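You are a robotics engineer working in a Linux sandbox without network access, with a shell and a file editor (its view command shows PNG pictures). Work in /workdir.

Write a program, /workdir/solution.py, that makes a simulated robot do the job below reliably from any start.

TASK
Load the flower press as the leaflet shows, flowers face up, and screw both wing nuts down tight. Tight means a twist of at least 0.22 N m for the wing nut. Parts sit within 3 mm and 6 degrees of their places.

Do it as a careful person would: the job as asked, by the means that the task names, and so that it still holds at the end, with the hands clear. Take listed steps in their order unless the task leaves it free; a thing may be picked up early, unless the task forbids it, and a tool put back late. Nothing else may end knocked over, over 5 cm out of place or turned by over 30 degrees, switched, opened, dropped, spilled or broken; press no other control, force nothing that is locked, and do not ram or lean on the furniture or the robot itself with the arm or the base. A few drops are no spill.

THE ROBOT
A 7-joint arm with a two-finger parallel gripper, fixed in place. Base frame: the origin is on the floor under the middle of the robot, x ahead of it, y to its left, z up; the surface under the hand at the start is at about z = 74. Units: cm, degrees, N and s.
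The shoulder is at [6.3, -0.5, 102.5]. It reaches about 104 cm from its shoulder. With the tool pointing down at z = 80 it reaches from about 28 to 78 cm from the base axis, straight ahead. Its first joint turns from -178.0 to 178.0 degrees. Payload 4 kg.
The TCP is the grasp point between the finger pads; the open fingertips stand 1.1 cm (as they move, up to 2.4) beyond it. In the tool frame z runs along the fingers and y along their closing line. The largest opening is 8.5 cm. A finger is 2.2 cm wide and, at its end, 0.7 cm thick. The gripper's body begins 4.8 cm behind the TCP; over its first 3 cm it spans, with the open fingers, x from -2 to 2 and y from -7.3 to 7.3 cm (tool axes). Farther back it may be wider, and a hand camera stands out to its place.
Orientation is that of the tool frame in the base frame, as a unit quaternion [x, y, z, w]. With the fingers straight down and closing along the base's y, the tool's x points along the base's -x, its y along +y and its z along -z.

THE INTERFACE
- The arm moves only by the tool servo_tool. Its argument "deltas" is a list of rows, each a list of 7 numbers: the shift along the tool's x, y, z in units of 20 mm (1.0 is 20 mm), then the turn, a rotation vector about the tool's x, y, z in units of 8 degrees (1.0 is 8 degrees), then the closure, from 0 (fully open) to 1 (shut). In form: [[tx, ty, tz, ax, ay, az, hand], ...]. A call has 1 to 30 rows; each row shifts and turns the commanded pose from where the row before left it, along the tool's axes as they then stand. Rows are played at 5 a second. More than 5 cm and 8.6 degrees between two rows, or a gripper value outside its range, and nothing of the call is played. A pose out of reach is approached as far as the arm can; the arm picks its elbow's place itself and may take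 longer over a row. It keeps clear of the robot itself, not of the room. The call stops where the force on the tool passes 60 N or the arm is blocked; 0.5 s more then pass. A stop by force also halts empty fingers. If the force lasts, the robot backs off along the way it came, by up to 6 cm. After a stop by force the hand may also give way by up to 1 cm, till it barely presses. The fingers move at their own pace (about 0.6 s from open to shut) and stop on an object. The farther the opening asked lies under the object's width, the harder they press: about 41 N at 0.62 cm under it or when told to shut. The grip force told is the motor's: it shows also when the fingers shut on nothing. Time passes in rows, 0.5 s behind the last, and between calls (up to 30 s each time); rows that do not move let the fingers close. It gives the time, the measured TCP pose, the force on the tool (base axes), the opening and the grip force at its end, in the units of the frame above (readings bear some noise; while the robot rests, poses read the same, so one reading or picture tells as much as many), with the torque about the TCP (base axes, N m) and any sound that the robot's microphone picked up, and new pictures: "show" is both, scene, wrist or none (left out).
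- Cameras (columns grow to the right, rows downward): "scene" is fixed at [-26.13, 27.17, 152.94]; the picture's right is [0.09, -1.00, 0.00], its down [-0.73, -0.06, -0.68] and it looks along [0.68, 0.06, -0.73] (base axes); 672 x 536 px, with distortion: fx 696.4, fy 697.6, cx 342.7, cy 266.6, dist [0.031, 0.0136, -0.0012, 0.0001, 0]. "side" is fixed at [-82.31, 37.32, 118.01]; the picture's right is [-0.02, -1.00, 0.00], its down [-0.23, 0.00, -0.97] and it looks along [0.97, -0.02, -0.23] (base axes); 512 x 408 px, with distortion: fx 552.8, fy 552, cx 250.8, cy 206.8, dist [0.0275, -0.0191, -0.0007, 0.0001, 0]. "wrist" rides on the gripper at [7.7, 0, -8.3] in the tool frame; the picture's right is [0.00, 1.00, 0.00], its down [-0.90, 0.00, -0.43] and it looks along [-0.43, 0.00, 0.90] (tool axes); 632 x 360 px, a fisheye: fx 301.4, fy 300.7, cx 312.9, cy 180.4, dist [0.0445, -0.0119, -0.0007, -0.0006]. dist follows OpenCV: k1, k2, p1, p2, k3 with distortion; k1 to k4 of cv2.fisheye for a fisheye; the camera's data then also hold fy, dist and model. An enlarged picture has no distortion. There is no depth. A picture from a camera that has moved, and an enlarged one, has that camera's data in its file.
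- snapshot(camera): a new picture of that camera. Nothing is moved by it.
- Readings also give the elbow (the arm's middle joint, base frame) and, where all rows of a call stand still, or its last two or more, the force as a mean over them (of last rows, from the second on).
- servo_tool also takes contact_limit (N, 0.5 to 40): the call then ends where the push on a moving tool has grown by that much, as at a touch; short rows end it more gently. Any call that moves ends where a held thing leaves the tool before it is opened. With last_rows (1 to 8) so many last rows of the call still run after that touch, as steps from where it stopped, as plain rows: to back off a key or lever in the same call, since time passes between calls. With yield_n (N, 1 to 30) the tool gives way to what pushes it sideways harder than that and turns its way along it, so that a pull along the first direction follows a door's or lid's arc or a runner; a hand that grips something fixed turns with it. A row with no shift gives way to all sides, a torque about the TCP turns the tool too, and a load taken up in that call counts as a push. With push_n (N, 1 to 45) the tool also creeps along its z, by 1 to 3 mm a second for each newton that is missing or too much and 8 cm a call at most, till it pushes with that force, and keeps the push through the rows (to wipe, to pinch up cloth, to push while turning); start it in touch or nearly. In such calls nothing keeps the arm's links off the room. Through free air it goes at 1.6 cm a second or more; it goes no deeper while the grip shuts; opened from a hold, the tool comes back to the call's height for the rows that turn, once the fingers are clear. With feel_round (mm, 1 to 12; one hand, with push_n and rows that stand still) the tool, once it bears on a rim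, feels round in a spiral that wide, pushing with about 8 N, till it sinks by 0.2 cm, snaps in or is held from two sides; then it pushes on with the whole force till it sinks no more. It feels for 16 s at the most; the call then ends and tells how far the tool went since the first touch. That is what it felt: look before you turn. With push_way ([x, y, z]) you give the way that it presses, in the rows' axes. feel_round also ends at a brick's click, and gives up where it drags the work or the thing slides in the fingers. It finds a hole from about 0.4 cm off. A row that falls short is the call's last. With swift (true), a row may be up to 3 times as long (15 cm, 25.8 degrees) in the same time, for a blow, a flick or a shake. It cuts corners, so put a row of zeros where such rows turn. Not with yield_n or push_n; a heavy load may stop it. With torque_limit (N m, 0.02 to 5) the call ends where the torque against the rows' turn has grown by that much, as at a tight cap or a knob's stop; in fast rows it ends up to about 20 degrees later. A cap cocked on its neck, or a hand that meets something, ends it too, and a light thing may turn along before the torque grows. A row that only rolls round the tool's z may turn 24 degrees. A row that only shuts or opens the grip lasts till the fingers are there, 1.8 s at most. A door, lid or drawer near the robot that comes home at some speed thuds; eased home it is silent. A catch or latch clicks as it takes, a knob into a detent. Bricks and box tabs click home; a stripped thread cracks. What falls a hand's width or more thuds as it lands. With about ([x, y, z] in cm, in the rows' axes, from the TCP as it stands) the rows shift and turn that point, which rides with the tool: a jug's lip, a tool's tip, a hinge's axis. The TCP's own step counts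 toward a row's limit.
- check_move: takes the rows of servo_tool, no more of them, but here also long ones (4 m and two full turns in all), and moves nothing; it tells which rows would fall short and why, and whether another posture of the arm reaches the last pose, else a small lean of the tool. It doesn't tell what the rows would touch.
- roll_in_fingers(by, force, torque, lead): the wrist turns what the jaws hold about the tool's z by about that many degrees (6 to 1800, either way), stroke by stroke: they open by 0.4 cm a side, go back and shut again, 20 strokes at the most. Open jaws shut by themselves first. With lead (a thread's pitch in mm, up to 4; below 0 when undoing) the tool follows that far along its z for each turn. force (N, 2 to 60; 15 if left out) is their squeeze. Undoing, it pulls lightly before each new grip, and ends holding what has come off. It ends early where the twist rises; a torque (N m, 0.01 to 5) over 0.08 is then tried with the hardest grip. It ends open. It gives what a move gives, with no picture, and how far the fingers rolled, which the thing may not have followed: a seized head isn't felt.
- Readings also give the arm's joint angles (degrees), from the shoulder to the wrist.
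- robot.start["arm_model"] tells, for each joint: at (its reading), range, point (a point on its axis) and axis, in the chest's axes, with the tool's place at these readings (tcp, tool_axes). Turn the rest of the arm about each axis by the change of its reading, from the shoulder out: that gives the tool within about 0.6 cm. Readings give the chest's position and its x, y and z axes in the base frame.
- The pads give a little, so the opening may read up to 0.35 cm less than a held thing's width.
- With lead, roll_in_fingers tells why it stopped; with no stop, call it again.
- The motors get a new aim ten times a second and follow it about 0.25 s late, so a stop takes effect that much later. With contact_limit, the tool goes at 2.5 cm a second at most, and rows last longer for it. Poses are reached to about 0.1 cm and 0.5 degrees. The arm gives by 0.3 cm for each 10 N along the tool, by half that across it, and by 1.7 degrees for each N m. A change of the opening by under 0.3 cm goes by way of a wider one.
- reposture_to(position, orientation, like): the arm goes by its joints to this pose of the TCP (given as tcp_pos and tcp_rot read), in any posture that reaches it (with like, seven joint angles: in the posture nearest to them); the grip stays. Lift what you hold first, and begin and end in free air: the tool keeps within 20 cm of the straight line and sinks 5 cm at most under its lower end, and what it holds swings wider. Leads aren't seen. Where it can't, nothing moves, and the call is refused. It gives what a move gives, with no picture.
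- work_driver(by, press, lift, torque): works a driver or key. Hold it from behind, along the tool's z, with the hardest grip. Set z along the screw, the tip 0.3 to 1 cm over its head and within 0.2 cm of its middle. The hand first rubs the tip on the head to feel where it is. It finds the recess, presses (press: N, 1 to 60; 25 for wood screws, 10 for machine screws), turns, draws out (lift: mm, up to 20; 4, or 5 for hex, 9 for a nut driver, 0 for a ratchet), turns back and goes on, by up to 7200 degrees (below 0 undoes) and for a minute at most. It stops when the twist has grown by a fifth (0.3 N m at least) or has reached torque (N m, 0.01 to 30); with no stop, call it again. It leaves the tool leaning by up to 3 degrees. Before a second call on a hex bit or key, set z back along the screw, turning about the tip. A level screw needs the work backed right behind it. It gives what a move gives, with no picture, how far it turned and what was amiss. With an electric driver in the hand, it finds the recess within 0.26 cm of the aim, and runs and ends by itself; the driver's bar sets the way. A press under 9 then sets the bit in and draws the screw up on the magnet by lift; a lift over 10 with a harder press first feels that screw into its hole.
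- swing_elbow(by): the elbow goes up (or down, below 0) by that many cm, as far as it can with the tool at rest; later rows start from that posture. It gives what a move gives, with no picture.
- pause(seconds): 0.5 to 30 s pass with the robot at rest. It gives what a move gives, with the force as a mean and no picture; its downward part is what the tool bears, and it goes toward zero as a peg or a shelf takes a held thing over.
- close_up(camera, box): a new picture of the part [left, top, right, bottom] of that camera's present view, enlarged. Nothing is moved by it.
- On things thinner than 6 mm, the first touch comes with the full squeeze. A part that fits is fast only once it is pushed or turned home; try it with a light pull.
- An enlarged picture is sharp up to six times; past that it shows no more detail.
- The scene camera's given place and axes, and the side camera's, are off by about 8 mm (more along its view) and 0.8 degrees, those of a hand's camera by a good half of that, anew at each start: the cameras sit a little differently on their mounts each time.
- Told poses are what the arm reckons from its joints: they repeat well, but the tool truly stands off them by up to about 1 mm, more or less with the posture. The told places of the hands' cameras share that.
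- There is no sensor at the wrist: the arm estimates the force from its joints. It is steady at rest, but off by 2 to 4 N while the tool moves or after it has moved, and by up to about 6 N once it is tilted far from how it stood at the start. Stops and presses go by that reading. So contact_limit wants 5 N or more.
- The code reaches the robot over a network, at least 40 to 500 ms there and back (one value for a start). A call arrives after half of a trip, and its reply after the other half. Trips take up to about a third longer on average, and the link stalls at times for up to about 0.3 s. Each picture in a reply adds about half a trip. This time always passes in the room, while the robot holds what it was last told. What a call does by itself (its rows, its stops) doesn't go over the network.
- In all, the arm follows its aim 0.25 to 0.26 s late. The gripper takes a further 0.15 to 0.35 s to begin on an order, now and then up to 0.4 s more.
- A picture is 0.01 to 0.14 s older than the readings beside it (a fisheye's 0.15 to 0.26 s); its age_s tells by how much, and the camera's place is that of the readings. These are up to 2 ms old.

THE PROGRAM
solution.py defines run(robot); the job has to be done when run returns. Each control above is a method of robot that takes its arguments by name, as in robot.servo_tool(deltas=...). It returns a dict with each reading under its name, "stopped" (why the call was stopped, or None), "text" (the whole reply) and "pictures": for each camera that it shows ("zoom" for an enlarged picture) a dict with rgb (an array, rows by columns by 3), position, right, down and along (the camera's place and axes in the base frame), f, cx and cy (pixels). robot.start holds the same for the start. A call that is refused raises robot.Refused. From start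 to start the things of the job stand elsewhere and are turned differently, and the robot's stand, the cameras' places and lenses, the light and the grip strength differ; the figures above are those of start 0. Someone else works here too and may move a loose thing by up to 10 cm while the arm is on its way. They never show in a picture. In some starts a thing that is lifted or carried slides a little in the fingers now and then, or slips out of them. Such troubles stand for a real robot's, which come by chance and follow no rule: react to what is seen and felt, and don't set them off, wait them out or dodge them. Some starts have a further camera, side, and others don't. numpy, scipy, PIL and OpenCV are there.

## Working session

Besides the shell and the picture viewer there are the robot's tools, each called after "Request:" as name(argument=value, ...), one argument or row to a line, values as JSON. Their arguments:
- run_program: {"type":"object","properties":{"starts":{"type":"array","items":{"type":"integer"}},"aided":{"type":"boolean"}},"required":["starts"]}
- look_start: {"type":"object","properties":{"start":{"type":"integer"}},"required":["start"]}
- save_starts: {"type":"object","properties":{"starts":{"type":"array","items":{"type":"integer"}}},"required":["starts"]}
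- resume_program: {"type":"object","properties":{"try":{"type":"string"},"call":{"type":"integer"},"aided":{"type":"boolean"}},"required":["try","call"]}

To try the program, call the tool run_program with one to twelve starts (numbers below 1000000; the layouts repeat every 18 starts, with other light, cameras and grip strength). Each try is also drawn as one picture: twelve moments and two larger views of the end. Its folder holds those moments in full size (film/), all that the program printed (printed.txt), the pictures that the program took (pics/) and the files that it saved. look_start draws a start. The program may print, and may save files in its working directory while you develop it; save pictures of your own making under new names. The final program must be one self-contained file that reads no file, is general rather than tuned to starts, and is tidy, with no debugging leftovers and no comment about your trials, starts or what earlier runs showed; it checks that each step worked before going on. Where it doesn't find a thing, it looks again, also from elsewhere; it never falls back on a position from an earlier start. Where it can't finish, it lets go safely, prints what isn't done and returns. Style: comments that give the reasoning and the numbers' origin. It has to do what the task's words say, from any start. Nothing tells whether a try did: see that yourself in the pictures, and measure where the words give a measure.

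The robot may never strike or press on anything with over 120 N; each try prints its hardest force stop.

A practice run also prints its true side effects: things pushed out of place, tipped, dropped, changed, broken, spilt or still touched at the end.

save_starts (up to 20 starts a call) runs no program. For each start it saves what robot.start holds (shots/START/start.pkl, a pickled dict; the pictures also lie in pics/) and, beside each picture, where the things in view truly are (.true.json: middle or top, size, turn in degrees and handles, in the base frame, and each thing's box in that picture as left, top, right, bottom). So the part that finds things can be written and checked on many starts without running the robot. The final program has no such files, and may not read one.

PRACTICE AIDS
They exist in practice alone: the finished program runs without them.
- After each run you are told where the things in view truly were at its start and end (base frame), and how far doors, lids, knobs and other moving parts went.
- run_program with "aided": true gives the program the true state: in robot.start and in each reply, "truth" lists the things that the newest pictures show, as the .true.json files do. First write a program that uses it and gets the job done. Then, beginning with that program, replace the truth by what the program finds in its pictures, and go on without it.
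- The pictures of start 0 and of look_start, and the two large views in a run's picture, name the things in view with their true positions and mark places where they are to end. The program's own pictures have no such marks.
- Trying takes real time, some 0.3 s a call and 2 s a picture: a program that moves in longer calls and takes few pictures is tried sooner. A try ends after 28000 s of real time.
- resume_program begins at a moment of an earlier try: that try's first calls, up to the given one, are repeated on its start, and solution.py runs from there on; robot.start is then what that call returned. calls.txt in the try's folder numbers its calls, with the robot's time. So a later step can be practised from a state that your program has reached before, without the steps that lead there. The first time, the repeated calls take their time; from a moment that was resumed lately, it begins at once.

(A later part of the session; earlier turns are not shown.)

```bash
cd /workdir && cat src/g_job.py
```

```text
# ---------------------------------------------------------------- the job

# The leaflet's steps 2 to 12, as (part, its place along the press).
STEPS = [(name, 0) for name in ("felt pad", "yellow card", "felt pad", "blue card", "felt pad", "pink card",
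                                "felt pad", "lid")]
STEPS += [(name, x) for name in SMALL for x in (-STUD_X, STUD_X)]
# Hand camera views that cover the board, as the tool's x, y and heading on it, 23 cm up. Each column of
# risers is seen with three headings and from four places, which the camera's calibration needs.
SURVEY = [(-17, -6, 180), (-19, -9, 90), (-11, -6, 0), (17, -6, 0), (19, -9, 90), (11, -6, 180), (0, -7, 90)]
TRIES = 9           # for each step: three rounds of the three survey places
UNLIKE = 0.33       # how far glare and shade can put a plate's looks off those in LOOKS
CLEAR_HEIGHT = 15   # the TCP's height over the board at which the fingertips are 6 cm over the studs
STACK_TOP = BASE_THICK + sum(THICKNESS.get(name, 0) for name, x in STEPS if x >= 0)  # the washers' upper faces
CLEAR_OF_WINGS = WING_SPAN + 1.1  # the opening at which the fingers can roll round a nut
FIRST_ROLL = -155   # a nut is set on with the wrist wound back, 20 short of its limit, for a long first stroke
# The task asks for 0.22 N m. The arm reckons the twist from its joints and may be off by 0.15 N m.
STOP_TWIST = 0.4
# How far under its width each part is gripped; 0.62 gives the full 41 N. Cards buckle, so they get the least.
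SQUEEZE = {"felt pad": 0.25, "yellow card": 0.2, "blue card": 0.2, "pink card": 0.2, "lid": 0.35, "buffer": 0.6,
           "washer": 0.6, "wing nut": 1.3}
LIGHT_SQUEEZE = 0.45
# Rubber sticks on a stud's chamfer if it is 1 mm off, and one view can be wrong by that much, most of all along the
# tool's x. So after two misses the aim is shifted by these steps.
AIMS = [(0, 0), (0, 0), (-0.1, 0), (0.1, 0), (0, -0.1), (0, 0.1)]


class Job:
    def __init__(self, robot):
        self.robot, self.arm = robot, Arm(robot)
        self.board = self.press = self.held = self.in_work = None
        self.loose, self.fitted = [], []
        self.lost = []   # parts that have to be found anew, as they were last known
        self.tried = []  # the tool's poses in the tries at the present step

    # ------------------------------------------------------------ getting about

    def solids(self, without=None):
        return ([solid.placed(self.board) for solid in BOARD] + [solid.placed(self.press) for solid in PRESS]
                + [solid for part in self.loose + self.fitted if part is not without for solid in part.solids])

    def ground(self, without=None):
        return Ground(self.board, self.solids(without))

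    def ground_under(self, part):
        """A part's own height is known better than the board's, so what it lies on is set to meet it."""
        ground = self.ground(without=part)
        sunk = ground.lift(part.at, part.shape.corners, 0)
        if abs(sunk) < 0.2:
            ground.to_board = shift(z=sunk) @ ground.to_board
        return ground

    def travel(self, target):
        """To the target in a straight line if that keeps 2 cm off everything, else up, across and down."""
        arm, ground, points = self.arm, self.ground(), np.vstack(hand_points(round(self.arm.gap, 1)))
        lifts = [(tool[2, 3], ground.lift(tool, points, 2) + 1.5) for tool in arm.path(arm.tool, target, 1.5)]
        height = max([z + lift for z, lift in lifts if lift > 0], default=0)
        arm.go(*[arm.at_height(end, height) for end in (arm.tool, target) if end[2, 3] < height], target)

    def carry(self, *targets):
        """Takes the held part by way of these poses. It rises no sooner than it must, so that it cannot fall far."""
        arm, hold, ground = self.arm, self.held, self.ground()
        points = np.vstack([*hand_points(hold.width), *(apply(hold.at, solid.skin(1)) for solid in hold.shape.solids)])
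        line = [arm.tool]
        for target in targets:
            line += arm.path(line[-1], target, 2.5)
        # Things lie up to 1.9 cm high, and may have been moved. What is known is passed with 1.2 cm to spare.
        heights = [tool[2, 3] + max(ground.lift(tool, points, 2) + 1.2,
                                    self.board[2, 3] + 2.3 - apply(tool, points)[:, 2].min()) for tool in line]
        heights = maximum_filter1d(heights, 3)
        heights = np.minimum(np.maximum.accumulate(heights), np.maximum.accumulate(heights[::-1])[::-1])
        arm.go(*[arm.at_height(tool, height) for tool, height in zip(line, heights)], targets[-1], stride=3)

    def look(self, point, radius, without=None):
        """A close-up that knows what else may hide the things round the point."""
        view = self.arm.look(point, radius)
        line = np.linspace(point, view.eye, 12)
        view.screens += [solid.placed(shift(z=-0.1)) for solid in self.solids(without)
                         if (line @ solid.normals.T - solid.offsets).max(axis=1).min() < radius]
        return view

    def views_of(self, point, radius, without=None, attempt=0):
        """Two close-ups of a ball round the point, from 7 cm apart; a later attempt takes them from elsewhere."""
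        arm, ground, solids = self.arm, self.ground(), self.solids(without)
        outward = unit(np.cross(point - arm.shoulder, EZ))
        ball = point + raised(circle(1, corners=6), 0.2)
        options = []
        for lean, way in itertools.product((0, 12, 24, 36), range(0, 360, 30)):
            centred = shift(*point) @ turn(outward, lean) @ pointing_down((0, 0, 0), heading(self.board[:3, 0]) + way)
            pair = [centred @ shift(-3.5, y, -5 - radius) for y in (-3.5, 3.5)]
            if all(arm.reaches(tool, 135) and ground.hand_lift(tool, OPEN) < -1 for tool in pair):
                hidden = sum(solid.hides(ball, (tool @ arm.mount)[:3, 3]).mean() for tool in pair for solid in solids)
                options.append((lean / 12 + 4 * hidden + angle_between(centred[:3, 0], arm.tool[:3, 0]) / 120, pair))
        if not options:
            raise Setback("a place is out of the hand camera's reach")
        views = []
        for tool in sorted(options, key=lambda option: option[0])[3 * attempt % len(options)][1]:
            self.travel(tool)
            views.append(self.look(point, radius, without))
        return views

    # ------------------------------------------------------------ finding things

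    def find_board(self):
        """Roughly, from the plates that a fixed camera shows; if need be with the arm out of its way."""
        pictures = self.robot.start["pictures"]
        for aside in (-25, 50, None):
            for camera in [name for name in ("scene", "side") if name in pictures]:
                view = undistorted(pictures[camera])
                z = TABLE_TOP + BOARD_THICK
                middle = view.on_level(view.centre, z + 1.1) if camera == "scene" else (*self.arm.tool[:2, 3], z + 1.1)
                with contextlib.suppress(Setback):
                    return self.place_board(find_plates(view, level(middle), 55), z)
            if aside:
                self.arm.go(turn(EZ, aside) @ self.arm.tool)
                pictures = {"scene": self.arm.ask("snapshot", camera="scene")["pictures"]["scene"]}
        raise Setback("the board with the press is not in sight")

    def place_board(self, plates, z):
        board, count = board_from_plates(plates, z)
        if count < 4:
            raise Setback("too few plates lie as the board holds them")
        self.board = self.press = board

    def wide_views(self, attempt=0):
        """The board from above; a later attempt sees it from other places."""
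        self.arm.grip(OPEN)
        places = SURVEY if apply(inverse(self.board), self.arm.tool[:3, 3])[0] < 0 else SURVEY[::-1]
        dx, dy = [(0, 0), (4, -4), (-4, 3)][attempt % 3]
        views = []
        for x, y, way in places:
            self.travel(self.arm.drawn_in(self.board @ pointing_down((x + dx, y + dy, 23), way)))
            views.append(self.arm.look(apply(self.arm.tool, (0, 0, 22)), 30))
        return views

    def calibrate(self, attempt):
        """Finds the hand camera's true mount and colour cast and the board's exact place; returns the views."""
        arm = self.arm
        arm.stand_up()
        views = arm.match_readings(self.wide_views(attempt))
        plates = self.plates_in(views)
        self.place_board([seen[0][1] for seen in plates], self.board[2, 3])
        plates = [seen for seen in plates if len(seen) > 1]
        mount, miss = solve_mount(plates)
        if miss > 0.6:
            raise Setback("the hand camera's views do not agree")
        # Turning the hand cannot tell the camera's place along the tool, but the fingertips in the picture do.
        arm.mount = mount
        arm.grip(6.0)
        view = arm.look(apply(arm.tool, (1, 0, 1)), 5)
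        view.screens = []
        for z in np.arange(-1.6, 1.7, 0.2):  # going out along the plain pads, the first edge is their end
            at, share = fit(fingertip_shape(arm.gap), view.tool @ shift(z=z), [view], 0.2, [0, 0, 1, 0, 0, 0])
            if share > 0.8:
                break
        else:
            raise Setback("the fingertips do not show clearly")
        arm.grip(OPEN)
        arm.mount = inverse(at) @ view.tool @ mount
        # Half of the plates are grey felt, and the others' colours lie to both sides of that.
        red, blue = np.median([self.looks(seen)[:2] for seen in plates], axis=0)
        arm.white = arm.white * np.exp([red, 0, -blue])
        return [arm.view(view.picture) for view in views]

    def on_press(self, place):
        return np.abs(apply(inverse(self.press), place)[:2] / (8, 3)).max() < 1

    def on_leaflet(self, place):
        """What seems to lie there is one of the leaflet's drawings."""
        x, y, _ = apply(inverse(self.board), place)
        return abs(x) < 24 and y > LEAFLET_Y

    def plates_in(self, views):
        """The sightings of all loose plates."""
        return [seen for seen in sight_plates(views, self.board @ shift(0, -5, RISER_HEIGHT + 0.3), 40)
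                if not self.on_press(seen[0][1][:3, 3]) and not self.on_leaflet(seen[0][1][:3, 3])]

    @staticmethod
    def looks(seen):
        """A plate's colours in its darkest view, as glare bleaches them, and its pattern."""
        return np.append(min((looks for _, _, looks in seen), key=lambda looks: looks[0])[1:3],
                         np.mean([looks[3] for _, _, looks in seen]))

    def unlike(self, seen, name):
        return np.linalg.norm(self.looks(seen) - LOOKS[name])

    def wanted(self, names):
        """One entry for each part with one of these names that is not in the press yet."""
        return [name for name, _ in STEPS[len(self.fitted):] if name in names]

    def note_plates(self, views):
        """Notes the plates that lie flat and free, sharing out the names by their looks."""
        def fitted_as(name, seen):
            return best_of(fit_plate(name, face @ shift(z=-THICKNESS[name]), views, 0.4) for _, face, _ in seen)

        # A table's edge can pass for a plate in one view. In four it meets under 0.6 of the edges, a plate over 0.8.
        plates = [seen for seen in self.plates_in(views)
                  if any(fitted_as(name, seen)[1] > 0.7 for name in ("felt pad", "lid"))]
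        names = self.wanted(PLATES)
        unlike = np.array([[self.unlike(seen, name) for name in names] for seen in plates])
        for row, column in zip(*linear_sum_assignment(unlike.reshape(-1, len(names)) ** 2)):
            at, share = fitted_as(names[column], plates[row])
            if share > 0.55 and unlike[row, column] < UNLIKE:
                self.loose.append(Part(names[column], at))

    def check_plates(self, views):
        """Forgets the loose plates that are no longer where they were, and follows those that were only nudged."""
        for part in [part for part in self.loose if part.name in PLATES]:
            at, share = fit_plate(part.name, part.at, views, 0.6)
            if share > 0.7:
                part.at = at
            elif share < 0.3:  # with more than that it is rather covered than gone
                self.loose.remove(part)

    def note_fallen(self, views, name, place):
        """Finds a plate that has slipped or been shifted, most likely near this place; it may lean on something."""
        others = [part for part in self.loose if part.name in PLATES]
        known = [part.at @ shift(z=THICKNESS[part.name]) for part in others] + [self.seat(0)]

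        def is_new(face):
            """It is no known plate, no layer of the stack and no drawing."""
            x, y, z = apply(inverse(self.seat(0)), face[:3, 3])
            if np.hypot(x, y) < 2 and z < 0:
                return False
            return not self.on_leaflet(face[:3, 3]) and all(
                distance(face, other) > 0.6 or abs(face[:3, 0] @ other[:3, 0]) < 0.99 for other in known)

        def judged(face, doubt):
            at, share = fit_plate(name, face @ shift(z=-THICKNESS[name]), views, 0.3)
            return at, (share - doubt) * is_new(at @ shift(z=THICKNESS[name]))

        near = find_fallen(views, name, level((*place[:2], self.board[2, 3]), heading(self.board[:3, 0])), others)
        fits = [judged(face, 0.015 * rank) for rank, face in enumerate(filter(is_new, near))]
        # One that lies flat shows anywhere on the board. It may be another that was shifted, so it counts for less.
        sought = [other for other in PLATES if self.missing(other)]
        for seen in self.plates_in(views):
            if self.unlike(seen, name) <= min(UNLIKE, *(self.unlike(seen, other) for other in sought)):
                fits += [judged(face, 0.2) for _, face, _ in seen if is_new(face)]
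        at, share = best_of(fits + [(None, 0)])
        if share < 0.45:
            raise Setback(f"the {name} is not in sight")
        at = at if at[:3, 0] @ self.board[:3, 0] > 0 else at @ turn(EZ, 180)
        plain, turned = read_face(views, at @ shift(z=THICKNESS[name]))
        if name in CARDS and turned and not plain:  # the leaflet has the stems toward the reader
            at = at @ turn(EZ, 180)
        self.loose.append(Part(name, at, plain and name != "felt pad"))
        return self.loose[-1]

    def missing(self, name):
        """How many parts of this name are still wanted and not known to lie anywhere."""
        return len(self.wanted([name])) - sum(part.name == name for part in self.loose)

    def note_small(self, views, name, attempt):
        """Looks closely for the missing parts of this name: where they were last, and where the views suggest."""
        def is_new(place, apart):
            twins = [part for part in self.loose + self.fitted if part.name == name]
            return all(np.linalg.norm(place - part.middle) > apart for part in twins)

        count = self.missing(name)
        if not count:
            return
        last = [part.middle for part in self.lost if part.name == name][::-1][:2]
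< truncated lines 264-389 >
...ft(*step) @ arm.tool, limit=12)
        part.at = shift(*(arm.tool - start)[:2, 3]) @ part.at
        back = shift(*0.2 * EZ - 0.4 * unit(step)) @ arm.tool
        arm.go(back, shift(z=3.8) @ back, stride=1)
        return True

    def take(self, part, seat):
        arm, ground = self.arm, self.ground_under(part)

        def next_step(hold):
            tool = hold.tool(part.at)
            cost = 1.5 * sum(distance(tool, other) < 1.2 and angle_between(tool[:3, 1], other[:3, 1]) < 6
                             for other in self.tried)
            if self.release_pose(hold, seat, ground) is not None:
                return cost
            if hold.face_down:
                return cost + 8 * (self.tipping_pose(hold, ground) is None)
            lean = hold.lean_left()
            return cost + (10 if lean is None else 1.5 + lean / 16)

        # The rounded fingertips slip off a long edge that lies on the board if the plate leans by over 26 degrees.
        # So every other try at such a plate is a push.
        steep = (part.name in PLATES and 0.44 < abs(part.at[2, 1]) < 0.75
                 and apply(part.at, part.shape.corners)[:, 2].min() < self.board[2, 3] + 0.3)
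        grasp = choose_grasp(part, arm, ground, next_step)
        if (grasp is None or steep and len(self.tried) % 2) and self.shove(part):
            raise Setback(f"the {part.name} lay badly and was pushed, so it has to be found anew")
        if grasp is None:
            raise Setback(f"there is no room to take the {part.name}")
        hold, tool = grasp
        self.tried.append(hold.tool(part.at))
        arm.grip(hold.opening)
        self.travel(tool @ shift(z=-3))
        view = self.look(part.middle, part.shape.radius + 1, without=part)
        # On its riser a plate meets 0.94 of its edges or more, and still 0.7 if it has been slid along.
        tool = self.find_again(part, [view], 0.8 if part.name in PLATES and len(self.tried) == 1 else SEEN) @ tool
        if arm.creep(tool @ shift(z=-0.15)):
            raise Setback(f"the fingers met something on the way to the {part.name}")
        # A toppled nut's wings lie so low that the fingertips have to graze the ground. It is held by its edges
        # only, and would spring from a hard grip.
        toppled = part.name == "wing nut" and tilt_of(part.at) > 75
        arm.settle(shift(z=-0.1 * toppled) @ tool)
        arm.grip(hold.width - (LIGHT_SQUEEZE if toppled else SQUEEZE[part.name]))
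        if not arm.gripping or abs(arm.gap - hold.width) > 0.5:
            raise Setback(f"the fingers did not close on the {part.name}")
        error = inverse(arm.tool) @ tool
        hold.at = shift(error[0, 3], 0, error[2, 3]) @ hold.at
        self.loose.remove(part)
        self.held = hold
        self.lift_off()

    def lift_off(self):
        """Lifts the part just taken. A plate that hangs on a stud is levelled first, or it would lift the press."""
        arm, hold = self.arm, self.held
        at, ways = arm.tool @ hold.at, []
        for x, stud in itertools.product((-STUD_X, STUD_X), repeat=2):
            hole = apply(at, (x, 0, 0))
            if hold.name in PLATES and np.linalg.norm((hole - self.seat(stud)[:3, 3])[:2]) < 0.5:
                top = apply(at, hold.shape.corners)[:, 2].max()
                ways = [hold.tool(level((*hole[:2], top), heading(at[:3, 0])) @ shift(-x))]
        arm.go(*ways, shift(z=3 if ways else 1.5) @ (ways or [arm.tool])[0], stride=1)
        if not arm.gripping:
            raise Setback(f"the {hold.name} has slipped from the fingers")

    def look_in_hand(self):
        """Finds the held part anew, as it may have slid or swung between the pads; returns the view."""
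        arm, hold = self.arm, self.held
        if not arm.gripping:
            raise Setback(f"the {hold.name} has slipped from the fingers")
        plate, at = hold.name in PLATES, arm.tool @ hold.at
        if hold.name in RINGS:  # like the other parts, it then has its y along the closing line
            at = at @ turn(EZ, heading(hold.at[1, :3]) - 90)
        view = arm.look(apply(at, hold.shape.middle) - (0 if plate else 0.8 * EZ), 9 if plate else 3.4)
        closing = np.eye(3)[np.abs(arm.tool[:3, 1] @ at[:3, :3]).argmax()]
        spread = [1, 1, 1, *20 * closing + 4] * np.append(np.ones(5), hold.name not in RINGS)

        def within_pads(poses):
            """A small part's middle is at most half its height off the pads; what looks alike beyond is another."""
            x, _, z = moved(inverse(view.tool) @ poses, [hold.shape.middle])[:, 0].T
            off = np.hypot(np.maximum(np.abs(x) - 1.1, 0), np.maximum(z - fingertip(arm.gap), 0))
            return plate | (off < hold.shape.middle[2] + 0.4)

        fits = [fit(hold.shape, at, [view], 0.2, spread)]
        if fits[0][1] < 0.8:
            swings = [closing * step * (4 if plate else 12) for step in range(-6, 7)]
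            for swing in swings + [EZ * spin for spin in (-30, -15, 15, 30) if hold.name == "wing nut"]:
                near = search(hold.shape, at @ nudged(hold.shape, [0, 0, 0, *swing])[0], view,
                              [*1.5 * (1 - closing), 0, 0, 0], 0.1, within_pads)
                near, share = fit(hold.shape, near, [view], 0.2, spread)
                # A washer swung by 70 degrees has the same outline again, so the smaller swing is preferred.
                fits.append((near, share - 0.002 * angle_between(near[:3, 2], at[:3, 2])))
        found, share = best_of(fits)
        if share < SEEN - 0.1:
            raise Setback(f"the {hold.name} does not show in the hand")
        hold.at = inverse(view.tool) @ found
        return view

    def sight_stud(self, tool, x):
        """From this pose, drawn back till the camera sees past the held part, finds both that and the stud anew."""
        arm, hold = self.arm, self.held
        tip = apply(self.press, raised(circle(0.6, (x, 0), 8), STUD_TOP))
        for _ in range(10):
            eye = (tool @ arm.mount)[:3, 3]
            if not any(solid.placed(tool @ hold.at).hides(tip, eye).any() for solid in hold.shape.solids):
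                break
            tool = shift(*-0.3 * unit(tool[:3, 0] * (1, 1, 0))) @ tool
        self.carry(tool)
        view = self.look_in_hand()
        view.screens += [solid.placed(view.tool @ hold.at) for solid in hold.shape.solids]
        stud = search(STUD, self.press @ shift(x), view, [0.2, 0.2, 0, 0, 0, 0], 0.03)
        stud, share = fit(STUD, stud, [view], 0.06, [1, 1, 0, 0, 0, 0])
        if share > 0.5:
            self.press = stud @ shift(-x)

    def thread_on(self, x):
        """Brings the held part down over the stud or studs; says whether the hand could hold it that way."""
        arm, hold, plate = self.arm, self.held, self.held.name in PLATES
        for aim in AIMS:
            end = self.release_pose(hold, self.seat(x), self.ground())
            if end is None:
                return False

            def tool_at(height):
                """The tool's pose that has the part's underside so far over the studs' tips."""
                return hold.tool(shift(z=self.press[2, 3] + STUD_TOP + height - end[2, 3]) @ end)

            planned = hold.at
            if plate:
                # It comes over the studs end first: a plate that falls on them sideways may turn over.
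                along = apply(inverse(self.press), (arm.tool @ hold.at)[:3, 3])[0]
                in_line = arm.drawn_in(shift(*np.sign(along) * 17 * self.press[:3, 0]) @ tool_at(-3))
                self.carry(*([in_line] if abs(along) > 12 else []), tool_at(1.3))
                self.look_in_hand()
            else:
                self.sight_stud(tool_at(1.5), x)
            if angle_between(hold.at[:3, 2], planned[:3, 2]) > 5:  # it has swung, so the hand leans and looks again
                continue
            end = self.release_pose(hold, self.seat(x), self.ground())
            if end is None:
                return False
            end = shift(*apply(turn(EZ, heading(arm.tool[:3, 0])), (*aim, 0))) @ end
            arm.go(tool_at(0.3), stride=1)
            arm.settle(tool_at(0.25))
            if self.start_nut(x) if hold.name == "wing nut" else self.slide_down(end):
                return True
            arm.go(shift(z=2) @ arm.tool, stride=1)
        raise Setback(f"the {hold.name} does not go onto the studs")

    def slide_down(self, end):
        """Lowers the held part over the studs' tips and on to its end pose; says whether it went on."""
        arm, hold, before = self.arm, self.held, self.held.at
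        rest = max(0.0, self.press[2, 3] + STUD_TOP - 1 - end[2, 3])
        # A part that misses a stud is stopped by it, or gives way in the fingers; 1 cm down that shows.
        if arm.creep(hold.tool(shift(z=rest) @ end), stride=0.2, limit=6):
            return False
        self.look_in_hand()
        gave = apply(hold.at, hold.shape.middle) - apply(before, hold.shape.middle)
        swung = angle_between(hold.at[:3, 2], before[:3, 2])
        if np.linalg.norm(gave) > 0.35 or swung > (2.5 if hold.name in PLATES else 9):
            return False
        hold.at = before
        if rest:
            arm.creep(hold.tool(end))
        return True

    def let_go(self, rise=3):
        """Opens and rises; returns the part as it was left."""
        hold, self.held = self.held, None
        part = self.in_work = Part(hold.name, self.arm.tool @ hold.at, hold.face_down)
        self.arm.grip(hold.opening)
        if rise:
            self.arm.go(shift(z=rise) @ self.arm.tool, stride=1.5)
        return part

    def lay_down(self, seen=True):
        """Sets the held part on a free place, upright if the hand can turn it so far, to take it anew.

        One that was not seen in the hand may have swung and hang down by all its length, so it is carried that
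        high, and lowered by touch.
        """
        arm, hold, ground = self.arm, self.held, self.ground()
        if hold.name in PLATES:  # let go at a slant on a riser's edge, it tips down onto the riser
            ways, support = [hold.resting(lean) for lean in range(0, 49, 8)], raised(rectangle(*RISER), 0)
        else:
            lean, support = hold.lean_left(), hold.shape.corners
            if lean is None:
                # It stays as it hangs under upright fingers, closing toward the robot: the hand can then lean
                # along the board, where it has the most room.
                ways = [pointing_down((0, 0, 0), way) @ pose(hold.at[:3, :3]) for way in (0, 180)]
            else:
                ways = [turn(EZ, way) @ hold.resting(lean) for way in range(0, 360, 30)]
        options = []
        for place, way in itertools.product(self.free_places(hold, ground), ways):
            at = place @ shift(z=0.05 - apply(way, support)[:, 2].min()) @ way
            rise, tool = max(0.0, hold.lift(ground, at)), hold.tool(at)
            if rise < hold.drop + 0.1 and arm.reaches(tool, 135) and arm.reaches(shift(z=6) @ tool, 135):
                cost = (distance(place, self.board @ shift(y=-13)) / 20 + abs(arm.roll(tool)) / 150 + 3 * rise
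                        + tilt_of(way) / 5 + angle_between(place[:3, 0], self.board[:3, 0]) / 60)
                options.append((cost, shift(z=rise) @ tool, place))
        if not options:
            raise Setback(f"no free place for the {hold.name}")
        _, tool, place = min(options, key=lambda option: option[0])
        if seen:
            self.carry(arm.drawn_in(shift(z=2) @ tool))
        else:
            height = self.board[2, 3] + STUD_TOP + 2 * hold.shape.radius + 2
            arm.go(arm.at_height(arm.tool, height), stride=1.5)
            arm.go(arm.at_height(tool, height), stride=2)
        part = self.set_down(tool)
        if hold.name in PLATES:
            part.at = place
        return part

    def set_down(self, tool):
        """Lets go at this pose, or at a touch on the way; leaves along the fingers, as one may be under the part."""
        arm = self.arm
        if not arm.creep(tool):
            arm.settle(tool)
        part = self.let_go(0)
        arm.go(arm.drawn_in(arm.tool @ shift(z=-3)), stride=1)
        return part

    def turn_over(self):
        """Lets the held plate tip onto a riser with its other face up; says whether the hand could do that."""
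        arm, tool = self.arm, self.tipping_pose(self.held, self.ground())
        if tool is not None:
            upright = shift(*arm.tool[:3, 3]) @ least_turn(arm.tool[:3, 2], -EZ) @ pose(arm.tool[:3, :3])
            self.carry(arm.drawn_in(upright), shift(z=3) @ tool)
            self.set_down(tool)
        return tool is not None

    def look_at_seat(self, x, radius, attempt):
        """A close-up from over the press; a later attempt has the light from another side."""
        arm = self.arm
        arm.grip(OPEN)
        way = heading(arm.tool[:3, 0]) if attempt == 0 else heading(self.press[:3, 0]) + 90 * attempt
        for way in (way, way + 90, way + 180):
            over = pointing_down(apply(self.press, (x, 0, STUD_TOP + 7)), way) @ shift(-2)
            if arm.reaches(over, 160):
                break
        self.travel(over)
        return arm.look(apply(self.press, (x, 0, STUD_TOP - 1.5)), radius)

    def check_seated(self, name, x, attempt):
        """The pose of the plate or ring, if it lies on its seat."""
        seat, plate = self.seat(x), name in PLATES
        view = self.look_at_seat(x, 9 if plate else 3, attempt)
        if plate:
            press, share = fit(STUDS, self.press, [view], 0.15, [1, 1, 0, 0, 0, 5])
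            if share > 0.5:
                self.press, seat = press, press @ inverse(self.press) @ seat
        at, share = fit(SHAPES[name], seat, [view], 0.15, [1, 1, 0.3, 1, 1, 5 * plate])
        # The part under it has the same outline, so the colour on top has to be the right one as well.
        face = at @ shift(z=THICKNESS[name])
        if plate:
            under = self.fitted[-1].name if self.fitted else "lid"  # the base is of the lid's wood
            # After a slip it may lean on the studs and cover one side only, so each side is then judged by itself.
            looks = np.array([plate_looks(view, face, sides)[1:] for sides in ([[-1], [1]] if attempt else [[-1, 1]])])
            right = all(np.linalg.norm(looks - LOOKS[name], axis=1) < np.linalg.norm(looks - LOOKS[under], axis=1))
            right &= name == "lid" or (looks[:, 2].min() > 0.02) == (name != "felt pad")  # glare spares the flowers
        else:
            redness = np.median(sample(tint(view, "buffer"), view.project(apply(face, raised(circle(0.65), 0)))[None]))
            right = (redness > 0.25) == (name == "buffer")
        if share < 0.65 or distance(at, seat) > 0.3 or at[2, 3] < seat[2, 3] - 0.16 or tilt_of(at) > 2.5 or not right:
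            raise Setback(f"the {name} does not lie on its seat")
        return seat
```

```bash
cd /workdir && cat src/d_finding.py; cat src/b_models.py
```

```text
# ---------------------------------------------------------------- finding things without knowing where they are

def overhead(view, image, frame, half, cell):
    """The image as seen from straight above, on a square in the frame's plane; and where that is in sight."""
    ticks = np.arange(-half, half + cell / 2, cell)
    points = apply(frame, np.dstack([*np.meshgrid(ticks, ticks), np.zeros((len(ticks),) * 2)]))
    shown = view.shows(points[::3, ::3].reshape(-1, 3)).reshape(points[::3, ::3].shape[:2])
    shown = cv2.resize(shown.astype(np.uint8), points.shape[:2], interpolation=cv2.INTER_NEAREST)
    return sample(image, view.project(points)), shown


def peaks(score, least, apart):
    """The rows and columns of the score's best places, best first, no two within so many cells."""
    score, found = score * (score >= cv2.dilate(score, np.ones((5, 5)))), []
    while score.max() > least and len(found) < 24:
        row, column = np.unravel_index(score.argmax(), score.shape)
        found.append((row, column))
        cv2.circle(score, (int(column), int(row)), apart, 0, -1)
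    return found


def find_plates(view, frame, half):
    """Frames on the upper faces of 15 x 5 cm plates with two dark holes that lie near the frame's plane."""
    cell = 0.2
    image, shown = overhead(view, view.contrast(0.8), frame, half, cell)
    size, middle = shown.shape, (len(shown) - 1) / 2
    brightness = image[..., 0]
    hole = np.tanh((cv2.blur(brightness, (9, 9)) - cv2.blur(brightness, (3, 3))).clip(0) / 0.25)
    hole = cv2.dilate(hole, np.ones((5, 5))) * shown

    def at(values, x, y):
        return np.roll(values, (-round(y / cell), -round(x / cell)), axis=(0, 1))

    def step(values, x, y):
        aside = np.sign([x, y]) * 0.5
        return np.tanh(np.linalg.norm(at(values, x + aside[0], y + aside[1])
                                      - at(values, x - aside[0], y - aside[1]), axis=2) / 0.4)

    best, angles = np.zeros(size, np.float32), np.zeros(size)
    for angle in range(0, 180, 5):
        warp = cv2.getRotationMatrix2D((middle, middle), angle, 1)
        turned, holes = cv2.warpAffine(image, warp, size), cv2.warpAffine(hole, warp, size)
        lengthwise, crosswise = cv2.blur(turned, (65, 3)), cv2.blur(turned, (3, 19))
        sides = sum(step(lengthwise, 0, way * 2.5) + step(crosswise, way * 7.5, 0) for way in (-1, 1))
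        score = sides / 4 * np.sqrt(np.minimum(at(holes, STUD_X, 0), at(holes, -STUD_X, 0)))
        score = cv2.warpAffine(score, warp, size, flags=cv2.WARP_INVERSE_MAP | cv2.INTER_LINEAR)
        angles[score > best] = angle
        best = np.maximum(best, score)
    return [frame @ level(((column - middle) * cell, (row - middle) * cell, 0), angles[row, column])
            for row, column in peaks(best, 0.4, 20)]


def board_from_plates(plates, z):
    """The board's frame that puts most of these plates on its risers, and how many that are."""
    places, risers = np.array([plate[:2, 3] for plate in plates]), raised(np.array(RISERS), 0)
    best = (None, 0)
    for plate, riser in itertools.product(plates, risers):
        frame = level((*plate[:2, 3], z), heading(plate[:3, 0]))
        if frame[:2, 1] @ frame[:2, 3] < 0:
            frame = frame @ turn(EZ, 180)
        frame = frame @ shift(*-riser)
        for tolerance in (4.0, 2.0):  # a plate's own heading is good to 3 degrees, or 3 cm at the other column
            gaps = np.linalg.norm(places[:, None] - apply(frame, risers)[:, :2], axis=2)
            near = gaps.min(axis=1) < tolerance
            seen, known = places[near] @ [1, 1j], risers[gaps.argmin(axis=1)[near], :2] @ [1, 1j]
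            if near.sum() > 1:
                rotation = np.vdot(known - known.mean(), seen - seen.mean())
                origin = seen.mean() - np.exp(1j * np.angle(rotation)) * known.mean()
                frame = level((origin.real, origin.imag, z), np.degrees(np.angle(rotation)))
        # Only a column with both its end risers taken tells the rows apart.
        if near.sum() > best[1] and np.ptp(known.imag) > 20:
            best = (frame, near.sum())
    return best


def plate_looks(view, face, sides=(-1, 1)):
    """Of a plate's upper face: log brightness, red/green and green/blue along its sides, and its share of pattern."""
    def logs(xs, ys):
        points = raised(np.array(list(itertools.product(xs, ys))), 0)
        return np.log(sample(view.rgb, view.project(apply(face, points))[None])[0] + 5)

    r, g, b = np.median(logs(np.arange(-7, 7.1, 0.5), 2.05 * np.array(sides)), axis=0)
    middle = logs(np.arange(-4, 4.1, 0.2), np.arange(-1.4, 1.5, 0.2))
    off_colour = np.linalg.norm(np.diff(middle) - [g - r, b - g], axis=1) > 0.15
    return np.array([(r + g + b) / 3, r - g, g - b, min(off_colour.mean(), 0.1)])


def read_face(views, face):
    """Of a card or the lid: whether this face is its plain back, and whether leaves on it lie toward its +y.

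    Flowers and label are dark strokes in the blue light, which cover 5 % of the face or more; the back has none.
    The darkest strokes that are not red are the leaves.
    """
    xs, ys = np.meshgrid(np.arange(-4.5, 4.51, 0.08), np.arange(-2, 2.01, 0.08))
    points, shares, sides = apply(face, np.dstack([xs, ys, 0 * xs])), [], []
    views = [view for view in views if view.shows(apply(face, raised(rectangle(-4, 4, -1.4, 1.4), 0))).all()]
    for view in sorted(views, key=lambda view: angle_between(view.eye - face[:3, 3], face[:3, 2]))[:3]:
        r, g, b = np.moveaxis(np.log(sample(view.rgb, view.project(points)) + 5), 2, 0)
        dark = cv2.morphologyEx(b, cv2.MORPH_BLACKHAT, np.ones((7, 7)))
        shares.append(np.mean(dark > 0.15))
        sides.append(np.sum(dark ** 3 * (g - r > -0.2) * ys))
    return (np.median(shares) < 0.02, np.median(sides) > 0) if views else (False, False)


def sight_plates(views, frame, half):
    """For each plate that the views show near this plane: a list of (view, pose of its upper face, looks)."""
    plates = []
    for view in views:
        for face in find_plates(view, frame, half):
            fits = []
            for name in ("felt pad", "lid"):
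                at = search(SHAPES[name], face @ shift(z=-THICKNESS[name]), view, [0.3, 0.3, 0.9, 0, 0, 3], 0.15)
                at, share = fit(SHAPES[name], at, [view], 0.25, [1, 1, 1, 5, 5, 5])
                fits.append((share, at @ shift(z=THICKNESS[name])))
                if share < 0.35:
                    break
            share, face = max(fits, key=lambda entry: entry[0])
            if share > 0.65 and view.shows(apply(face, raised(rectangle(-6, 6, -2, 2), 0))).all():
                face = face if face[:3, 0] @ frame[:3, 0] > 0 else face @ turn(EZ, 180)
                same = [seen for seen in plates if distance(seen[0][1], face) < 2.5]
                if not same:
                    plates.append([(view, face, plate_looks(view, face))])
                elif same[0][-1][0] is not view:
                    same[0].append((view, face, plate_looks(view, face)))
    return plates


def find_fallen(views, name, frame, others):
    """Likely poses, the best first, of the upper face of such a plate that lies at any slant.

    It is sought most closely round the frame's origin: poses are drawn by lot, and the best are bettered by
    ever smaller steps. A pose is good where the plate's colour just inside its outline gives way to another;
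    that counts for little where one of the other plates, which are known, accounts for it.
    """
    border = np.array([(x, y, 0, np.sign(y)) for x in np.arange(-6, 6.1, 1.5) for y in (-2.5, 2.5)]
                      + [(x, y, np.sign(x), 0) for x in (-7.5, 7.5) for y in (-1.4, 0, 1.4)])
    colour, lots = 2.5 * np.array(LOOKS[name][:2], np.float32), np.random.default_rng(0)

    unexplained = [np.ones(view.rgb.shape[:2], np.float32) for view in views]
    for (view, mask), other in itertools.product(zip(views, unexplained), others):
        corners = view.project(apply(other.at, other.shape.corners)).astype(np.int32)
        cv2.fillConvexPoly(mask, cv2.convexHull(corners), 0.4)

    def poses_of(values):
        poses = np.tile(np.eye(4), (len(values), 1, 1))
        poses[:, :3, :3] = Rotation.from_euler("xyz", values[:, 3:], degrees=True).as_matrix()
        poses[:, :3, 3] = values[:, :3]
        return frame @ poses

    def merit(values, margin):
        poses, merits = poses_of(values), []
        points = moved(poses, raised(np.vstack([border[:, :2] + way * margin * border[:, 2:] for way in (-1, 1)]), 0))
        for view, mask in zip(views, unexplained):
            image = view.contrast(round(max(1, 0.4 * margin * view.pixels_per_cm(frame[:3, 3]))))
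            pixels = view.project(points)
            inner, outer = np.split(sample(image, pixels), 2, axis=1)
            bleached = np.clip(inner[..., 1:] @ colour / (colour @ colour + 1e-6), 0.5, 1.3)[..., None] * colour
            own = np.exp(-np.square((inner[..., 1:] - bleached) / 0.35).sum(axis=2))
            own *= sample(mask, pixels[:, :len(border)])
            merits.append((own * np.tanh(np.linalg.norm(inner - outer, axis=2) / 0.3)).mean(axis=1))
        return np.sort(merits, axis=0)[-4:].mean(axis=0)  # any place shows in four views or more

    values = lots.uniform(-1, 1, (60000, 6)) ** [3, 3, 4, 3, 3, 1] * [30, 30, 6, 85, 60, 90]
    values[:, 2] += np.abs(np.sin(np.radians(values[:, 3:5]))) @ [2.5, 7.5] + 0.3  # no corner is under the board
    seeds = []
    for value in values[np.argsort(-np.concatenate([merit(some, 0.9) for some in np.split(values, 6)]))[:3000]]:
        if len(seeds) < 24 and all(np.abs((value - seed) / [3, 3, 3, 40, 15, 20]).max() > 1 for seed in seeds):
            seeds.append(value)
    for margin in np.geomspace(0.9, 0.15, 16):
        steps = lots.normal(size=(len(seeds), 100, 6)) * np.linspace(0, margin, 100)[:, None] * [1, 1, 1, 22, 8, 8]
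        tried = np.array(seeds)[:, None] + steps
        merits = merit(tried.reshape(-1, 6), margin).reshape(len(seeds), -1)
        seeds = tried[np.arange(len(seeds)), merits.argmax(axis=1)]
    return poses_of(seeds[np.argsort(-merits.max(axis=1))])


def fit_plate(name, at, views, reach):
    """As fit, for a plate in the four views that show most of it; its z is made to point up."""
    views = sorted(views, key=lambda view: -len(view.edge_points(SHAPES[name], at)[0]))[:4]
    at, share = fit(SHAPES[name], at, views, reach, [1, 1, 1, 10, 5, 5])
    return levelled(at if at[2, 2] > 0 else at @ shift(z=THICKNESS[name]) @ turn(EX, 180)), share


def tint(view, name):
    """For each pixel, how brassy (for a nut) or how red (for a buffer) it is: 0.5 on the part, 0.1 on wood."""
    r, g, b = np.moveaxis(cv2.GaussianBlur(view.rgb, (0, 0), 0.8) + 8, 2, 0)
    return (g - b) / (g + b) if name == "wing nut" else (r - g) / (r + g)


def likeness(view, name, frame, half, cell):
    """For each cell of the overhead square, how much it looks like the middle of such a small part."""
    if name != "washer":
        image, shown = overhead(view, tint(view, name), frame, half, cell)
        return shown * (cv2.GaussianBlur(image, (0, 0), 0.25 / cell) - cv2.GaussianBlur(image, (0, 0), 1.5 / cell) / 2)
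    # Steel takes any brightness, so a washer is known by an edge all round its rim and another round its hole.
    image, shown = overhead(view, view.contrast(0.8), frame, half, cell)

    def edge_round(radius, width):
        steps = [np.roll(image, np.round(way * (radius + width) / cell).astype(int), axis=(0, 1))
                 - np.roll(image, np.round(way * (radius - width) / cell).astype(int), axis=(0, 1))
                 for way in circle(1, corners=12)]
        return np.tanh(np.linalg.norm(steps, axis=3) / 0.3).mean(axis=0)

    plain = 1 - edge_round(RING_RADIUS + 0.65, 0.2)
    return shown * edge_round(RING_RADIUS, 0.25) ** 2 * np.sqrt(edge_round(0.33, 0.3) * plain) * np.exp(
        -cv2.GaussianBlur(np.linalg.norm(image[..., 1:], axis=2), (0, 0), 0.4 / cell)) * 0.8


def find_small(views, name, frame, half):
    """The places where such a part seems to lie, the likeliest first."""
    cell = 0.125
    # Heights are not known yet, so a part's place differs by about 1 cm from view to view.
    scores = np.sort([cv2.dilate(likeness(view, name, frame, half, cell), np.ones((9, 9))) for view in views], axis=0)
    score = cv2.GaussianBlur(scores[-2:].mean(axis=0), (0, 0), 2)
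    return [apply(frame, (column * cell - half, row * cell - half, 0)) for row, column in peaks(score, 0.19, 18)]


def meeting_point(views, pixels):
    """The point nearest to the lines of sight through these pixels."""
    across = [np.eye(3) - np.outer(*[unit(view.ray(pixel))] * 2) for view, pixel in zip(views, pixels)]
    return np.linalg.solve(sum(across), sum(part @ view.eye for part, view in zip(across, views)))


class Silhouette:
    """The brassy or red patch nearest to a point, to compare with what a shape would cover."""
    SIZE, PER_CM = 64, 13

    def __init__(self, view, name, point):
        self.view, self.scale = view, self.PER_CM / view.pixels_per_cm(point)
        image = tint(view, name)
        mask = (image > max(0.27, 0.6 * np.percentile(image, 99))).astype(np.uint8)
        if name == "wing nut":  # brass that mirrors the lamp is white, and the hub's top is up to 0.7 cm from a wing
            near = cv2.distanceTransform(1 - mask, cv2.DIST_L2, 3) < 0.8 * view.pixels_per_cm(point)
            mask |= near & (view.rgb[..., 1] > np.clip(1.2 * np.percentile(view.rgb[..., 1], 85), 200, 240))
        mask = cv2.morphologyEx(mask, cv2.MORPH_CLOSE, np.ones((5, 5)))
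        outlines = cv2.findContours(mask, cv2.RETR_EXTERNAL, cv2.CHAIN_APPROX_NONE)[0]
        outlines = [line[:, 0] for line in outlines if 0.8 < cv2.contourArea(line) / view.pixels_per_cm(point) ** 2 < 7]
        if not outlines:
            raise Setback(f"no {name} where one seemed to be")
        outline = min(outlines, key=lambda line: np.linalg.norm(line.mean(axis=0) - view.project(point)))
        self.mask, self.middle = self.centred([outline])

    def centred(self, outlines):
        """The area within the outlines as a small mask round its centroid, and that centroid."""
        middle = np.vstack(outlines).mean(axis=0)
        for _ in range(2):
            mask = np.zeros((self.SIZE,) * 2, np.uint8)
            for outline in outlines:
                sixteenths = 16 * ((outline - middle) * self.scale + self.SIZE / 2)
                cv2.fillPoly(mask, [sixteenths.astype(np.int32)], 1, shift=4)
            moments = cv2.moments(mask)
            middle = middle + (np.array([moments["m10"], moments["m01"]]) / moments["m00"] - self.SIZE / 2) / self.scale
        return mask, middle

    def compare(self, shape, at):
        """The overlap with the shape once their centroids meet, and where the shape's middle then shows."""
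        corners = [self.view.project(apply(at, solid.corners)).astype(np.float32) for solid in shape.solids]
        mask, middle = self.centred([cv2.convexHull(pixels)[:, 0] for pixels in corners])
        overlap = np.count_nonzero(mask & self.mask) / np.count_nonzero(mask | self.mask)
        return overlap, self.view.project(apply(at, shape.middle)) + self.middle - middle


def poses_by_silhouette(views, name, point):
    """A few poses of a nut or buffer, lying any way up, that would give its patches in two views."""
    shape = SHAPES[name]
    patches = [Silhouette(view, name, point) for view in views]
    middle = meeting_point(views, [patch.middle for patch in patches])

    def judged(attitude):
        overlaps, pixels = zip(*[patch.compare(shape, shift(*middle) @ attitude @ shift(*-shape.middle))
                                 for patch in patches])
        return np.mean(overlaps), pixels, attitude

    def best(attitudes):
        return sorted(map(judged, attitudes), key=lambda entry: -entry[0])

    nut = name == "wing nut"  # a ring looks the same turned about its axis or upside down
    spins = range(0, 180, 20) if nut else [0]
    ranked = best(turn(EZ, way) @ turn(EY, tilt) @ turn(EZ, spin) for tilt in range(0, 181 if nut else 91, 18)
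                  for way in np.linspace(0, 360, int(20 * np.sin(np.radians(tilt))) + 1, endpoint=False)
                  for spin in spins)
    poses = []
    for entry in ranked[:5] + best(turn(EZ, spin) for spin in spins)[:1]:
        for step in (8, 8, 4, 4, 2):
            entry = best([entry[2]] + [entry[2] @ turn(axis, way) for axis in np.eye(3) for way in (-step, step)])[0]
        poses.append((shift(*meeting_point(views, entry[1])) @ entry[2] @ shift(*-shape.middle), entry[0]))
    return poses


def poses_of_washer(views, place, ground, others):
    """A few poses of a washer, flat or leaning, within 3 cm of this place and not at one of the other places.

    Each pose of a grid is lowered till it rests on the ground, and judged by the edges round its rim and its
    hole and by how grey its face is.
    """
    shape, ticks = SHAPES["washer"], np.arange(-3, 3.1, 0.15)
    spots = raised(np.array(list(itertools.product(ticks, ticks))), 0) + place
    marks = raised(np.vstack([circle(radius, corners=12) for radius in (1.13, 0.78, 0.5, 0.15)]), THICKNESS["washer"])
    underside = raised(np.vstack([circle(radius, corners=8) for radius in (0.9, 0.55)]), 0)
    found = []
    for tilt, way in [(0, 0), *itertools.product((22, 42, 58, 72), range(0, 360, 20))]:
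        attitude = turn(EZ, way) @ turn(EY, tilt)
        feet = (spots[:, None] + apply(attitude, underside)).reshape(-1, 3)
        places = spots + np.outer(ground.lifts(np.eye(4), feet, 0).reshape(len(spots), -1).max(axis=1), EZ)
        merit = 1
        for view in views:
            image = view.contrast(round(0.06 * view.pixels_per_cm(place), 1))
            pixels = view.project(places[:, None] + apply(attitude, marks))
            outside, rim, brim, hole = np.split(sample(image, pixels), 4, axis=1)
            outer, inner, uneven = (np.tanh(np.linalg.norm(step, axis=2) / 0.3).mean(axis=1)
                                    for step in (rim - outside, brim - hole, rim - brim))
            grey = np.exp(-np.linalg.norm(rim[..., 1:], axis=2).mean(axis=1))
            merit = merit * (outer + inner / 2) * (1 - uneven) * grey
        for other in others:
            merit[np.linalg.norm(places + apply(attitude, shape.middle) - other, axis=1) < 0.45] = 0
        found.append((shift(*places[merit.argmax()]) @ attitude, np.sqrt(merit.max())))
    return sorted(found, key=lambda entry: -entry[1])[:6]


def best_pose(views, name, guesses):
    """The exact pose of the small part that two close-ups show, from guesses that are (pose, merit)."""
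    shape = SHAPES[name]
    spread = [1, 1, 1, 20, 20, 20 * (name == "wing nut")]
    fits = [(*fit(shape, at, views, 0.2, spread), merit) for at, merit in guesses]
    at = max(fits, key=lambda entry: entry[1] + entry[2])[0]
    # Two views tell which way up it lies. But the arm's error of up to 1 mm differs between them, so its
    # size in a single view gives the better height.
    at, share = best_of(fit(shape, at, [view], 0.2, spread) for view in views)
    if share < (0.75 if name == "washer" else SEEN):  # a washer has no colour to vouch for it
        raise Setback(f"the {name} does not show clearly")
    if name in RINGS:  # a ring has no heading of its own: its x is laid level
        at = at if at[2, 2] > 0 else at @ shift(z=THICKNESS[name]) @ turn(EX, 180)
        at = at @ turn(EZ, heading((np.cross(EZ, at[:3, 2]) if tilt_of(at) > 5 else EX) @ at[:3, :3]))
    return levelled(at)


def undistorted(picture):
    """A fixed camera's picture as a View."""
    f, cx, cy = picture["f"], picture["cx"], picture["cy"]
    lens = np.array([[f, 0, cx], [0, picture.get("fy", f), cy], [0, 0, 1]])
    rgb = cv2.undistort(picture["rgb"], lens, np.asarray(picture.get("dist", np.zeros(5)), float), None,
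                        np.array([[f, 0, cx], [0, f, cy], [0, 0, 1]]))
    return View({**picture, "rgb": rgb}, told_camera(picture))


def told_camera(picture):
    axes = np.column_stack([picture["right"], picture["down"], picture["along"]])
    return pose(Rotation.from_matrix(axes).as_matrix(), picture["position"])


def solve_mount(sightings):
    """The hand camera's true mount, but for its place along the tool, from plates seen in several views.

    sightings are those of sight_plates. With the right mount, every view of a plate puts it at one level place.
    """
    marks = raised(rectangle(-STUD_X, STUD_X, -1.5, 1.5), 0)

    def mount(values):
        return shift(*values[:2]) @ NOMINAL_MOUNT @ pose(Rotation.from_rotvec(values[2:5] / 50).as_matrix())

    def misses(values):
        rows = []
        for seen, (x, y, z, angle) in zip(sightings, values[5:].reshape(-1, 4)):
            points = apply(level(seen[0][1][:3, 3] + [x, y, z], heading(seen[0][1][:3, 0]) + angle), marks)
            for view, at, _ in seen:
                true_to_told = view.camera @ inverse(view.tool @ mount(values))
                rows.append(view.project(apply(true_to_told, points)) - view.project(apply(at, marks)))
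        return np.concatenate(rows).ravel()

    solved = least_squares(misses, np.zeros(5 + 4 * len(sightings)), loss="soft_l1", f_scale=0.3)
    return mount(solved.x), np.median(np.abs(solved.fun))


# ---------------------------------------------------------------- the kit, as measured in close-ups
# Each part's frame is in the middle of its underside, with z up through its hole or holes.

STUD_X = 5.9            # the studs, and the holes of all plates, are this far from the middle
STUD_TOP, BASE_THICK = 6.7, 1.4
HUB_RADIUS, HUB_HEIGHT, WING_SPAN, WING_THICK = 0.663, 0.805, 3.44, 0.27
RING_RADIUS = 0.955     # buffers and washers alike
WING = [(0.5, 0.12), (1.19, 0.42), (1.71, 1.12), (1.72, 1.59), (1.39, 1.83), (0.96, 1.68), (0.5, 0.7)]
THICKNESS = {"felt pad": 0.4, "yellow card": 0.27, "blue card": 0.27, "pink card": 0.27, "lid": 1.0,
             "buffer": 0.8, "washer": 0.2}


def plate_shape(thickness):
    rims = [(x, z, 0.375, way) for x in (-STUD_X, STUD_X) for z, way in ((0, -1), (thickness, 1))]
    return Shape([box(-7.5, 7.5, -2.5, 2.5, 0, thickness)], rims, 0.4)


def ring_shape(thickness, use=None):
    return Shape([Prism(circle(RING_RADIUS), 0, thickness)], [(0, 0, 0.33, -1), (0, thickness, 0.33, 1)],
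                 0.15, use=use)


CARDS, RINGS = ("yellow card", "blue card", "pink card"), ("buffer", "washer")
PLATES, SMALL = ("felt pad", *CARDS, "lid"), (*RINGS, "wing nut")
SHAPES = {name: plate_shape(THICKNESS[name]) for name in PLATES}
SHAPES["buffer"] = ring_shape(THICKNESS["buffer"])
SHAPES["washer"] = ring_shape(THICKNESS["washer"], use=lambda p: p[2] > 0.19)  # its wall mirrors the wood
SHAPES["wing nut"] = Shape(
    [Prism(circle(HUB_RADIUS), 0, HUB_HEIGHT)]
    + [Prism(WING, -WING_THICK / 2, WING_THICK / 2, turn(EZ, a) @ turn(EX, 90)) for a in (0, 180)],
    [(0, 0, 0.33, -1), (0, HUB_HEIGHT, 0.33, 1)], 0.11)

# Log red/green and log green/blue, both less the grey felt's, and the share of the face that has a pattern.
LOOKS = {"felt pad": (0, 0, 0), "yellow card": (0.07, 0.45, 0.1), "blue card": (-0.2, -0.12, 0.1),
         "pink card": (0.17, -0.03, 0.1), "lid": (0.08, 0.16, 0.05)}


def stud_shape(places):
    """Studs in the press's frame: M6, chamfered to a 4 mm flat. Their upper 1 cm shows over a full stack."""
    return Shape([Prism(circle(0.301, (x, 0)), STUD_TOP - 1, STUD_TOP - 0.11) for x in places],
                 [(x, STUD_TOP, 0.2, 1) for x in places], 0.06, use=lambda p: p[2] > STUD_TOP - 0.99)


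STUDS, STUD = stud_shape((-STUD_X, STUD_X)), stud_shape((0,))
PRESS = [box(-7.5, 7.5, -2.5, 2.5, 0, BASE_THICK),
         *[Prism(circle(0.3, (x, 0), 8), 0, STUD_TOP) for x in (-STUD_X, STUD_X)]]

# The board's frame is on its face under the middle of the press, x along the press, y away from the robot.
TABLE_TOP, BOARD_THICK, RISER_HEIGHT = 74.0, 1.2, 0.8
RISER = (-5.1, 5.1, -1.35, 1.35)  # the outline of each of the blocks that the plates wait on
RISERS = [(x, y) for x in (-22.5, 22.5) for y in (-17.8, -9.8, -1.8, 6.2)]
LEAFLET_Y = 12.4
LEAFLET = box(-21.4, 21.4, 0, 0.3, 0, 31, shift(y=LEAFLET_Y) @ turn(EX, -25))
BOARD = [box(-35, 35, -21.5, 31.5, -BOARD_THICK, 0), LEAFLET,
         box(-5.2, 5.2, -3.4, 3.4, 0, 0.7), box(-8.3, 8.3, -1.6, 1.6, 0, 0.7),              # the fences round the press
         *[box(*RISER, 0, RISER_HEIGHT, shift(x, y)) for x, y in RISERS],
         *[Prism(circle(0.65, (x, -9.5), 8), 0, 1.05) for x in (-2.8, 2.8)],                # the washers' posts
         *[Prism(circle(0.3, (side * x, y), 8), 0, 0.45) for x, y in ((4.6, -16.6), (8.6, -9.6)) for side in (-1, 1)]]


# ---------------------------------------------------------------- the hand, in the tool frame

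OPEN, SHUT = 8.5, 0.7  # the fingers are not shut further, as brushing the ground closes them by some mm more
# The hand camera as the robot's description gives it; its true mount is found by calibration.
NOMINAL_MOUNT = shift(7.69, 0, -8.3) @ turn(EY, -25.45) @ turn(EZ, 90)
ACROSS = turn(EZ, 90) @ turn(EX, 90)  # for outlines that are drawn in the tool's y and z


def fingertip(gap):
    """How far the fingertips stand beyond the TCP: they swing on 5.7 cm links (checked by touching the board)."""
    return np.sqrt(5.715 ** 2 - (gap / 2 - 0.6) ** 2) - 3.295


def fingertip_shape(gap):
    """The pads' front end edges as the hand camera sees them: rounding makes them look 0.3 cm short."""
    end = fingertip(gap) - 0.31
    pads = [box(-1.1, 1.1, gap / 2, gap / 2 + 0.65, end - 3.4, end, turn(EZ, a)) for a in (0, 180)]
    return Shape(pads, [], 0.04, use=lambda p: p[0] > 1.09 and p[2] > end - 0.01 and 0.1 < abs(p[1]) - gap / 2 < 0.55)


def finger_solids(gap):
    """The two pads and the fingers' ends behind them."""
    tip, inner = fingertip(gap), gap / 2
    back = [(inner + 0.2, tip - 4.5), (inner + 2.3, tip - 4.5), (inner + 1.4, tip - 1.2), (inner + 0.75, tip - 0.9),
            (inner + 0.2, tip - 0.9)]
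    finger = [box(-1.1, 1.1, inner, inner + 0.72, tip - 3.75, tip), Prism(back, -0.8, 0.8, ACROSS)]
    return finger + [solid.placed(turn(EZ, 180)) for solid in finger]


def hand_solids(gap):
    """The rest, as the side camera shows it: links, palm, wrist, camera, plug, and the arm's own sensor."""
    tip, inner = fingertip(gap), gap / 2
    links = Prism([(0.8, -10.5), (7.3, -9), (7.3, -7), (inner + 2.6, tip - 3.8), (inner + 0.3, tip - 3.8), (0.8, -8)],
                  -1.95, 1.95, ACROSS)
    return [links, links.placed(turn(EZ, 180)), box(-2, 2, -3, 3, -10.5, -4.8),
            Prism(circle(4.2, corners=10), -35, -10.5), box(4, 10.4, -1.7, 1.7, -13, -8.9),
            box(-5.1, -2.7, -1.7, 1.7, -13.2, -9), box(3.5, 8.7, -4.7, 4.7, -17.7, -14.7)]
```

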